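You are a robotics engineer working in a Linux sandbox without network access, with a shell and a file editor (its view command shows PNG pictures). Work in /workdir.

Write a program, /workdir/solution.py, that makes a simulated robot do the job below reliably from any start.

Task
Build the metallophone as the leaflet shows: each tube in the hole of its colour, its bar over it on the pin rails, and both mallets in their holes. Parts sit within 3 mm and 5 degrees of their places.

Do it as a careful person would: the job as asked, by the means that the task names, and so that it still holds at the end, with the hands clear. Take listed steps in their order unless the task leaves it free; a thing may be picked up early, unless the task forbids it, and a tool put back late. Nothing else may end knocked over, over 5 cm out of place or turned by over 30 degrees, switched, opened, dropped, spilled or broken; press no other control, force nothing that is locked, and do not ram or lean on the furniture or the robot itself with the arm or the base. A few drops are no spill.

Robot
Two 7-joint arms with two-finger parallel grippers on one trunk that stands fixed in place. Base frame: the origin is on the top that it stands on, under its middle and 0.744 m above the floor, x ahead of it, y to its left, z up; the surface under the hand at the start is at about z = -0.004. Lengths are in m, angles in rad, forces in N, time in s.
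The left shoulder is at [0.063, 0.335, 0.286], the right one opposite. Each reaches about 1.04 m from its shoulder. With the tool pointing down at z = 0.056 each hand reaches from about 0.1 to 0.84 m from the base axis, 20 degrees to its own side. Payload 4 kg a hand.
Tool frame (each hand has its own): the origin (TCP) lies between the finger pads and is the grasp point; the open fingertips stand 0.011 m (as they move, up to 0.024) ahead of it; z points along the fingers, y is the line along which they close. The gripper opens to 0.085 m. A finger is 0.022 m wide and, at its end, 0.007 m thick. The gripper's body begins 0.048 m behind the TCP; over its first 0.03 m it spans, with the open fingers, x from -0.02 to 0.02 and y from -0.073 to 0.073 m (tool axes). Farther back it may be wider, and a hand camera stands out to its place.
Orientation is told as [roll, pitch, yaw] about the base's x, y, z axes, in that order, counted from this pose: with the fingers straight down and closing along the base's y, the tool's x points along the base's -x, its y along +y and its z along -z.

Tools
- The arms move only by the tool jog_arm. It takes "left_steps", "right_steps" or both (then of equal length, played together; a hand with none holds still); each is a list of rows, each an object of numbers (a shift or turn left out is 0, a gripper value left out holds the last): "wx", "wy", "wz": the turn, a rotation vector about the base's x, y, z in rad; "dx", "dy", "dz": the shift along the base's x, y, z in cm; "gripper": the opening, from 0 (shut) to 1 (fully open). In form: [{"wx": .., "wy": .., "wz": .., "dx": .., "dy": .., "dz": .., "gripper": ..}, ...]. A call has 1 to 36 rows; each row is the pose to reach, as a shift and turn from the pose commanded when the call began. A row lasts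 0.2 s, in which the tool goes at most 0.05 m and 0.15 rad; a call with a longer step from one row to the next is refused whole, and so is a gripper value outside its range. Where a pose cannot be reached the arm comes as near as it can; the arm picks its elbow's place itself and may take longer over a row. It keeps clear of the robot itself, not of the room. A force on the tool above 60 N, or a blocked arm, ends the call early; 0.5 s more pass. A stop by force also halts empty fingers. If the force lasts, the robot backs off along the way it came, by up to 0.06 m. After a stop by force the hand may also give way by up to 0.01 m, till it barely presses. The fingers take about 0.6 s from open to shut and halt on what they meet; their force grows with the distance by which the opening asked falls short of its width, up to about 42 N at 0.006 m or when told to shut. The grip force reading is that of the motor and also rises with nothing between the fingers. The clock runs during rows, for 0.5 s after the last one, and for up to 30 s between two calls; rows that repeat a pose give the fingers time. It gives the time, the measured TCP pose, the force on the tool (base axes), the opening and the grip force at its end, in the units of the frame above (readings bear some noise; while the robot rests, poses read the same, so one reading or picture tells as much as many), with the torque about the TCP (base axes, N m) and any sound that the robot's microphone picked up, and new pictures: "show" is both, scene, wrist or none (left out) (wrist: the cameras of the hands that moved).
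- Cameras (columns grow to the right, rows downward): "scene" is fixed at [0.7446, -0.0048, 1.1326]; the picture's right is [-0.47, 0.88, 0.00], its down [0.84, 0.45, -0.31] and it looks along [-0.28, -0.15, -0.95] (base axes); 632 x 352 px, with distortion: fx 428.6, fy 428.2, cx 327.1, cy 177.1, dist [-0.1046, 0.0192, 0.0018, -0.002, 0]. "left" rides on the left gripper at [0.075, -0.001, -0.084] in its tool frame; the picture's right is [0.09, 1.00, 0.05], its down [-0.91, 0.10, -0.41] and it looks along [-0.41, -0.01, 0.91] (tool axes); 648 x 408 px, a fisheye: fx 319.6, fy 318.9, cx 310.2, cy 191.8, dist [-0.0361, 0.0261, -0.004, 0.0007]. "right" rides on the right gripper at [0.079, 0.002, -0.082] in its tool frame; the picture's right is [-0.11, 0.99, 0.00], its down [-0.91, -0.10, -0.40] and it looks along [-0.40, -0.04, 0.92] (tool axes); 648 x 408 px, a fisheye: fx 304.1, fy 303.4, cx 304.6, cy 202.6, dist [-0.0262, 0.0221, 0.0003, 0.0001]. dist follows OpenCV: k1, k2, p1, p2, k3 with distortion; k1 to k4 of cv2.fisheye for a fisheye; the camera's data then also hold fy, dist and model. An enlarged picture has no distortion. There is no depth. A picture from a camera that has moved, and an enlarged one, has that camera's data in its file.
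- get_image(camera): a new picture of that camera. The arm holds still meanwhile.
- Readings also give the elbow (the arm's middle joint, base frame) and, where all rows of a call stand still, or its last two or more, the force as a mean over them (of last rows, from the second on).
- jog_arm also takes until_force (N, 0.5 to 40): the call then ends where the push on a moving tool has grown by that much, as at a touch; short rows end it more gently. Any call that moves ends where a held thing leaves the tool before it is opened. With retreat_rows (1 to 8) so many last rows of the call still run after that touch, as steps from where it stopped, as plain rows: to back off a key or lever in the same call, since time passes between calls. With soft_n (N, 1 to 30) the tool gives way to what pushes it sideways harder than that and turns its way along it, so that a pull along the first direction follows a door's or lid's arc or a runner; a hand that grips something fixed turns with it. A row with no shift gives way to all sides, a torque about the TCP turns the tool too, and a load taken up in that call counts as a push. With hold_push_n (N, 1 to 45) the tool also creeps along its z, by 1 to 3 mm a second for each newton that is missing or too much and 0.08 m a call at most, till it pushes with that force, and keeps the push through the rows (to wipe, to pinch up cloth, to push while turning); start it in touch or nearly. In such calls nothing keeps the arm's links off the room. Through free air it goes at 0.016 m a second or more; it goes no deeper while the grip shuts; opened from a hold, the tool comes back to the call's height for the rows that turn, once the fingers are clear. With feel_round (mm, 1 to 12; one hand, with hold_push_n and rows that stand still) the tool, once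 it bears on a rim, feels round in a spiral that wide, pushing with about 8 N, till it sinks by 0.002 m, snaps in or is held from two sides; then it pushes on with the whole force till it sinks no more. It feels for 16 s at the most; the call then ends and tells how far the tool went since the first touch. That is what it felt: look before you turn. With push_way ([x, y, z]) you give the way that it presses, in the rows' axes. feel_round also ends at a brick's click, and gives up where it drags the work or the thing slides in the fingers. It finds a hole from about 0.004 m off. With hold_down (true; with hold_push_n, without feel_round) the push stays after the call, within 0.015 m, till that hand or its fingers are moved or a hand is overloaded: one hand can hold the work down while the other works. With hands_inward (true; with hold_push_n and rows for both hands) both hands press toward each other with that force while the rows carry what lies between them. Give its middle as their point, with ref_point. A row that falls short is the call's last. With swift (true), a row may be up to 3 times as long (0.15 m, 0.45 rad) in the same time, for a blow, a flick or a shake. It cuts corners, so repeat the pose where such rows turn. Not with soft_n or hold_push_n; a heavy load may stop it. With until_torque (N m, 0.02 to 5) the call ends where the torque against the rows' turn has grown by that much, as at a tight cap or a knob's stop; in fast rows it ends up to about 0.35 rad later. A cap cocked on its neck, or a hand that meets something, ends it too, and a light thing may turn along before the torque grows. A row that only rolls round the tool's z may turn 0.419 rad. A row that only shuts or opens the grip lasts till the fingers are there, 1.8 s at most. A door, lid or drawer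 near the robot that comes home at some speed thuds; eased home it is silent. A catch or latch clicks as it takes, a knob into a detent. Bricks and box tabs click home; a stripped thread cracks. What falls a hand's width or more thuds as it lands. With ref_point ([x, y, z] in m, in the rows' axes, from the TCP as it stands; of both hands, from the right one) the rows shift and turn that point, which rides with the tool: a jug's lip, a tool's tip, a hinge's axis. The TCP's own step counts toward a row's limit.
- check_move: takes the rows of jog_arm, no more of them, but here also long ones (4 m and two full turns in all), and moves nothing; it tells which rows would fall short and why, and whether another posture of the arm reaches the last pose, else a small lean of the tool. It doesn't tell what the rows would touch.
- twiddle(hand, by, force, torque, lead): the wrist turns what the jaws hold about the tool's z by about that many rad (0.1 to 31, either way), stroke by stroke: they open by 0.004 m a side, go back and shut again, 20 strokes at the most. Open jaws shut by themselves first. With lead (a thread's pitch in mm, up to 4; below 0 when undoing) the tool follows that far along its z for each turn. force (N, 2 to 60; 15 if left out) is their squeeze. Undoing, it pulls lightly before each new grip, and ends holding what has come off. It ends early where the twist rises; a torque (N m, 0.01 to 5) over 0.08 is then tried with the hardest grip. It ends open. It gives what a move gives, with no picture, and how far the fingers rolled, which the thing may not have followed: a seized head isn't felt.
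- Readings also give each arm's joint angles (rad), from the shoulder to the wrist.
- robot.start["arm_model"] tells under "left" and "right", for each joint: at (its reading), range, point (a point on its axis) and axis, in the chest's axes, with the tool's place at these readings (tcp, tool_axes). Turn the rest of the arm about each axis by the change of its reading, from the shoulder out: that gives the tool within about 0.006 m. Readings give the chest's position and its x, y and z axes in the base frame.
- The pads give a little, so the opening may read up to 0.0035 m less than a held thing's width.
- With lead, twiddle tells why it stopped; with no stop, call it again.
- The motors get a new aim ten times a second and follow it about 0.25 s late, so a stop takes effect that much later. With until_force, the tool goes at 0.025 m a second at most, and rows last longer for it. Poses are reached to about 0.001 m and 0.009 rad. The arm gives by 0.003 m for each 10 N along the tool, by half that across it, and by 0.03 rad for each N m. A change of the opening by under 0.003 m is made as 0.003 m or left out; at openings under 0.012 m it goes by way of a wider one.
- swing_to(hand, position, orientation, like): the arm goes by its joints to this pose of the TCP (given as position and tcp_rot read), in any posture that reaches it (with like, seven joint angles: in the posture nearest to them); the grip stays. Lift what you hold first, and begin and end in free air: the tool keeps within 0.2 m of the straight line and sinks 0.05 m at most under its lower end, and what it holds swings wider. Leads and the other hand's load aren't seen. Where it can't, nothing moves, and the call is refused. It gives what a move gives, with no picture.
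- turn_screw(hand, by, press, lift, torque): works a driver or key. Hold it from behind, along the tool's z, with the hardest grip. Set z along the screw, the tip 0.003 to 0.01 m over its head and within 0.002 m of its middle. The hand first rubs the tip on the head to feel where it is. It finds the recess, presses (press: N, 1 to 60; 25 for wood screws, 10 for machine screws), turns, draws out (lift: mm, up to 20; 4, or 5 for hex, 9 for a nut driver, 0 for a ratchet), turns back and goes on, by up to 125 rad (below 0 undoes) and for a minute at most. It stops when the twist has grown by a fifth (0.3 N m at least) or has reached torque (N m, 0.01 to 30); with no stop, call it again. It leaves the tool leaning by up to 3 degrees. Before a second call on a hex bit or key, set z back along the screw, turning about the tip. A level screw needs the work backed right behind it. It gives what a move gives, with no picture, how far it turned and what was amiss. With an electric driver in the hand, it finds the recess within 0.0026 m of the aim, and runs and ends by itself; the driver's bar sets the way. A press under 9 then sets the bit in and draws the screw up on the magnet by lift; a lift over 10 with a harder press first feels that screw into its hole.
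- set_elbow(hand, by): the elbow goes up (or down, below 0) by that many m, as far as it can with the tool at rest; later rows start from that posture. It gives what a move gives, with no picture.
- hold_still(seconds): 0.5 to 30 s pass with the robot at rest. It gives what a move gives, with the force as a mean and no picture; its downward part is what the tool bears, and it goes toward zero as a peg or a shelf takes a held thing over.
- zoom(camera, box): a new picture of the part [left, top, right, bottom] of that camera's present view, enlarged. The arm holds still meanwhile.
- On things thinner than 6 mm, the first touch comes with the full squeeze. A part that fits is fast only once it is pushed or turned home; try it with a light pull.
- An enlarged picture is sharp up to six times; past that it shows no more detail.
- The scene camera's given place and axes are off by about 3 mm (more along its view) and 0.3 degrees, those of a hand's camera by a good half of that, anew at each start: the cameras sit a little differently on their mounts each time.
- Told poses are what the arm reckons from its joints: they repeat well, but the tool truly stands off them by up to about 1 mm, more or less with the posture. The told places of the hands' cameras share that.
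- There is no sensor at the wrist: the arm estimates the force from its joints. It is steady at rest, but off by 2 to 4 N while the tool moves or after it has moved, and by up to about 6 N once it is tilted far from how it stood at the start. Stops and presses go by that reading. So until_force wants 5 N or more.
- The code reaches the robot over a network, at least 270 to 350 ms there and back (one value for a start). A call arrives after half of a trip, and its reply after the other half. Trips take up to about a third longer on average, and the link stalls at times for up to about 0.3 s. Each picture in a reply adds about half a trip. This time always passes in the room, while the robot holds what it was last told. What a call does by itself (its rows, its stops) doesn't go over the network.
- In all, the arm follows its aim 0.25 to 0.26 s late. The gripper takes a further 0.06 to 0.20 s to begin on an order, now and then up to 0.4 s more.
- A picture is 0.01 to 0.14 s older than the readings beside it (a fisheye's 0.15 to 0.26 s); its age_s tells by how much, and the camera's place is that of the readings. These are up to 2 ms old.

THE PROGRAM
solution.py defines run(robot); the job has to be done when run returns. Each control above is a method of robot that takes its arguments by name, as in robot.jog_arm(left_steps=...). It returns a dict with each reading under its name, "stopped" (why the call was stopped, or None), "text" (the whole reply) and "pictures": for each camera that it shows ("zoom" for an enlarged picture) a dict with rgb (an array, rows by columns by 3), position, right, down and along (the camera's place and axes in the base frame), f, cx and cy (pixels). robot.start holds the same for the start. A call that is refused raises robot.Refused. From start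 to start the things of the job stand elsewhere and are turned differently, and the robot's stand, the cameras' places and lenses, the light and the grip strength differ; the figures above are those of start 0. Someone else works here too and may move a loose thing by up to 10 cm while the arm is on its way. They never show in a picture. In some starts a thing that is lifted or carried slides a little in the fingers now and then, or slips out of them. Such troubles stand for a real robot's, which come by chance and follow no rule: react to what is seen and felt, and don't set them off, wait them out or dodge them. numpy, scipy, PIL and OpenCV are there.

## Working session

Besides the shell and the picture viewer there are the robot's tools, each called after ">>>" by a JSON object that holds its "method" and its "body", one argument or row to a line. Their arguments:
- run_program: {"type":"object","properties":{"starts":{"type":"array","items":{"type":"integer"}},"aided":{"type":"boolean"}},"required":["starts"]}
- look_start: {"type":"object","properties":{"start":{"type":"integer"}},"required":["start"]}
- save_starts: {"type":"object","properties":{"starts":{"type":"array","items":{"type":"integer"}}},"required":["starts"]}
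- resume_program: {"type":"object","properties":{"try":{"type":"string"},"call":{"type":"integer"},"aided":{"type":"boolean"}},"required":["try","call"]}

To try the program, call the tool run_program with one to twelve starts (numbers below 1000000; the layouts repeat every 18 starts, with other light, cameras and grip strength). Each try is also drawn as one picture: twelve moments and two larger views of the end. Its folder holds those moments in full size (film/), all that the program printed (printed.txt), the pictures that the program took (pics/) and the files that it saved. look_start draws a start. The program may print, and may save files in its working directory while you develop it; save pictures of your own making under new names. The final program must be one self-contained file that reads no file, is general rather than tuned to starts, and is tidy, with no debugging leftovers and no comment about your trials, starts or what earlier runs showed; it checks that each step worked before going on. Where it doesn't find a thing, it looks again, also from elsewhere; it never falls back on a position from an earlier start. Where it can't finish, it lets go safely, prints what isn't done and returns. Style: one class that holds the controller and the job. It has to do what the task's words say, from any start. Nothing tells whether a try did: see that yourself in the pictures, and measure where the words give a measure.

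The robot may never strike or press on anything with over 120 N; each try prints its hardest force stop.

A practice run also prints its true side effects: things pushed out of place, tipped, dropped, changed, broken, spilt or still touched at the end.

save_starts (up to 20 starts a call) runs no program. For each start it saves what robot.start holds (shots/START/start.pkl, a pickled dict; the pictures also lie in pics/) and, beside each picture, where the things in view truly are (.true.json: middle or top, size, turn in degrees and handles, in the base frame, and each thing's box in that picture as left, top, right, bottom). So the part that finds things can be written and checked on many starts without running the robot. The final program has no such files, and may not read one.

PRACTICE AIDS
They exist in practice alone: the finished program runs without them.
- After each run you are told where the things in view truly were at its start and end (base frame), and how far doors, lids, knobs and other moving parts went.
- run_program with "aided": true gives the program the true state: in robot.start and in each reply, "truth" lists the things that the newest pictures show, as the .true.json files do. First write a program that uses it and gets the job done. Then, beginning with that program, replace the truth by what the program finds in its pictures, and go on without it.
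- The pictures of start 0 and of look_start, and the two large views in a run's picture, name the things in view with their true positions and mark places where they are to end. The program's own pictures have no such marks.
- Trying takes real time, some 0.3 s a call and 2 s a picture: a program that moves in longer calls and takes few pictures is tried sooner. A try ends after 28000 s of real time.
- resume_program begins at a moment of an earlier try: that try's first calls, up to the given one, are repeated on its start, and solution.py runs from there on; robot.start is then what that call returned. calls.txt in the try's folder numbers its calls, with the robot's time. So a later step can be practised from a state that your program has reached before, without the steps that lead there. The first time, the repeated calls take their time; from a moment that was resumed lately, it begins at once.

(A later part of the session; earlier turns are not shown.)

View /workdir/v/tubes39.png

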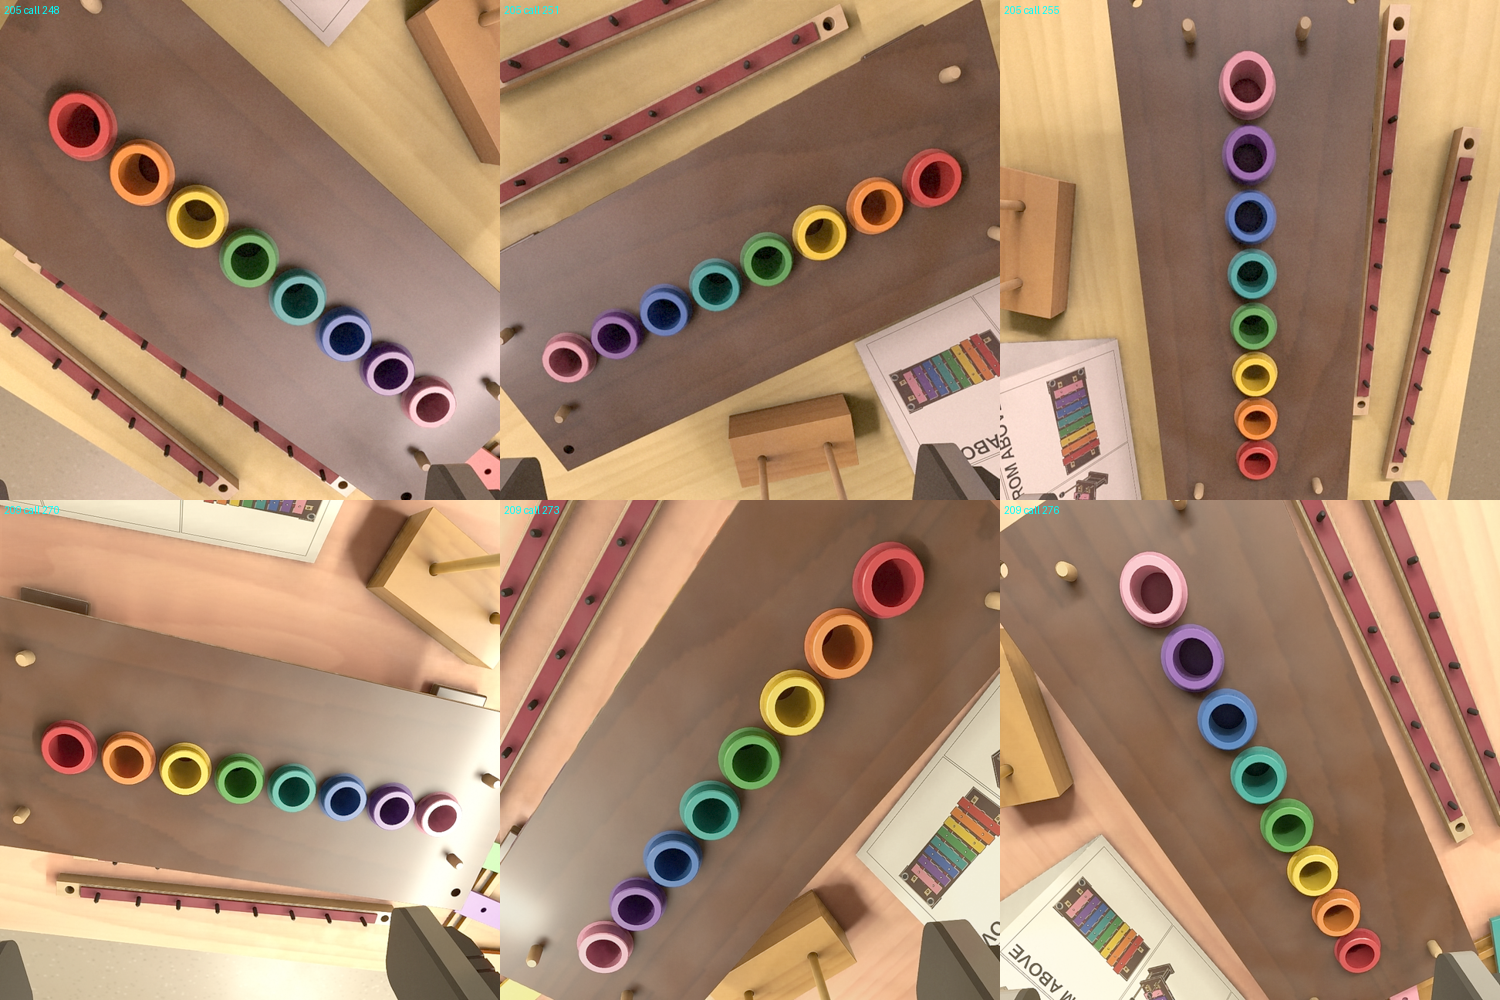

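View /workdir/v/ends39.png

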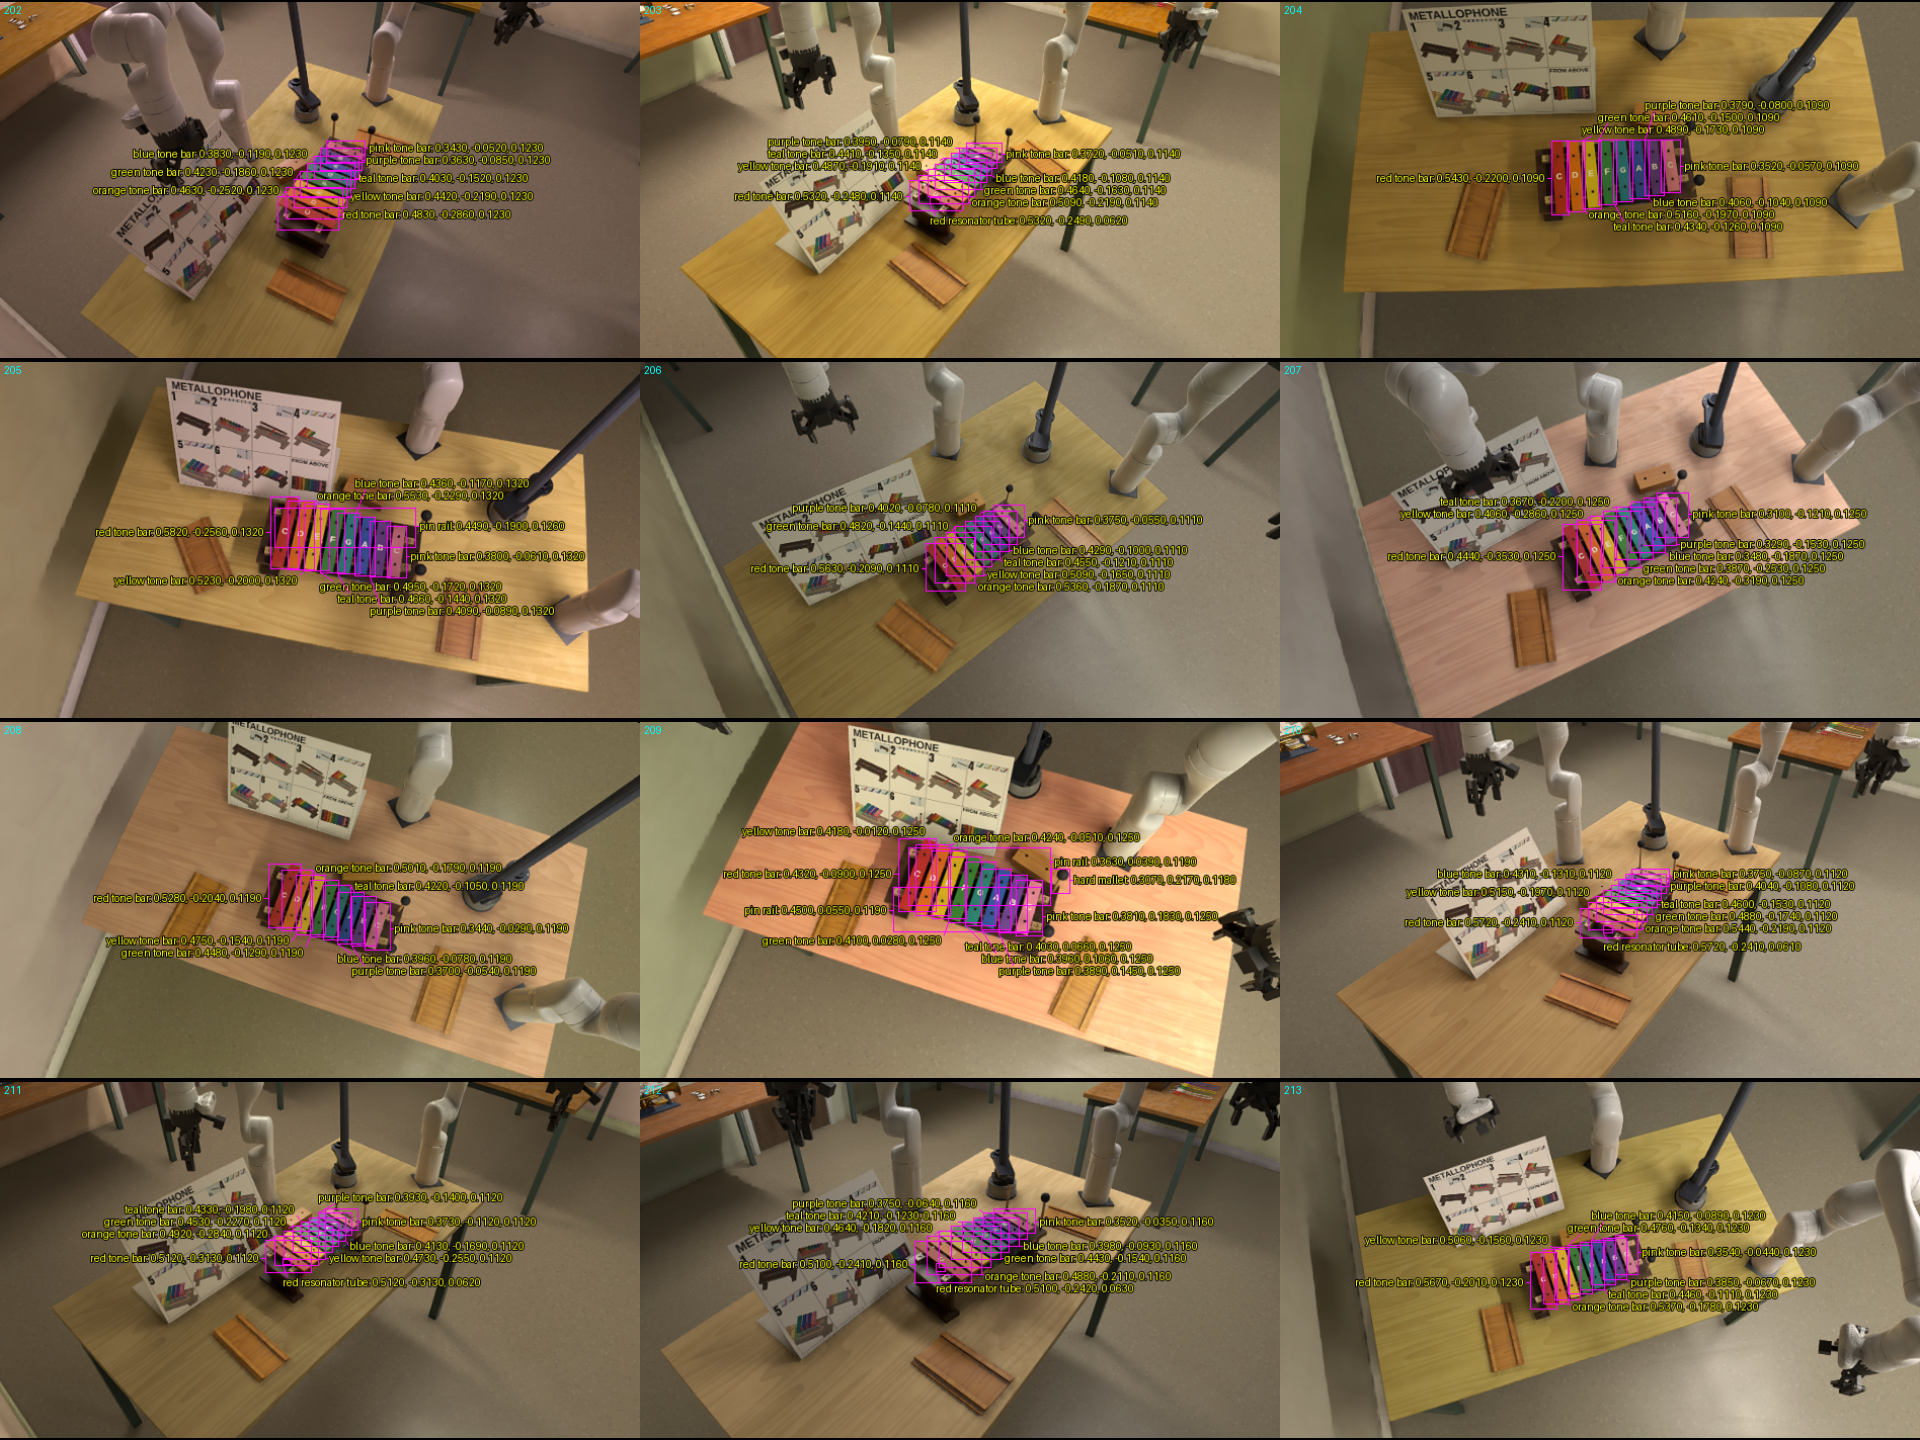

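```bash
cd /workdir && cmp solution.py runs/039_start202/solution.py && echo "solution.py is the tested file"; ls -d runs/*_start2{0[2-9],1[0-3]} | tr '\n' ' '; grep -c -E 'DEV|pickle|open\(' solution.py
```

```text
solution.py is the tested file
runs/039_start202 runs/039_start203 runs/039_start204 runs/039_start205 runs/039_start206 runs/039_start207 runs/039_start208 runs/039_start209 runs/039_start210 runs/039_start211 runs/039_start212 runs/039_start213 0
```

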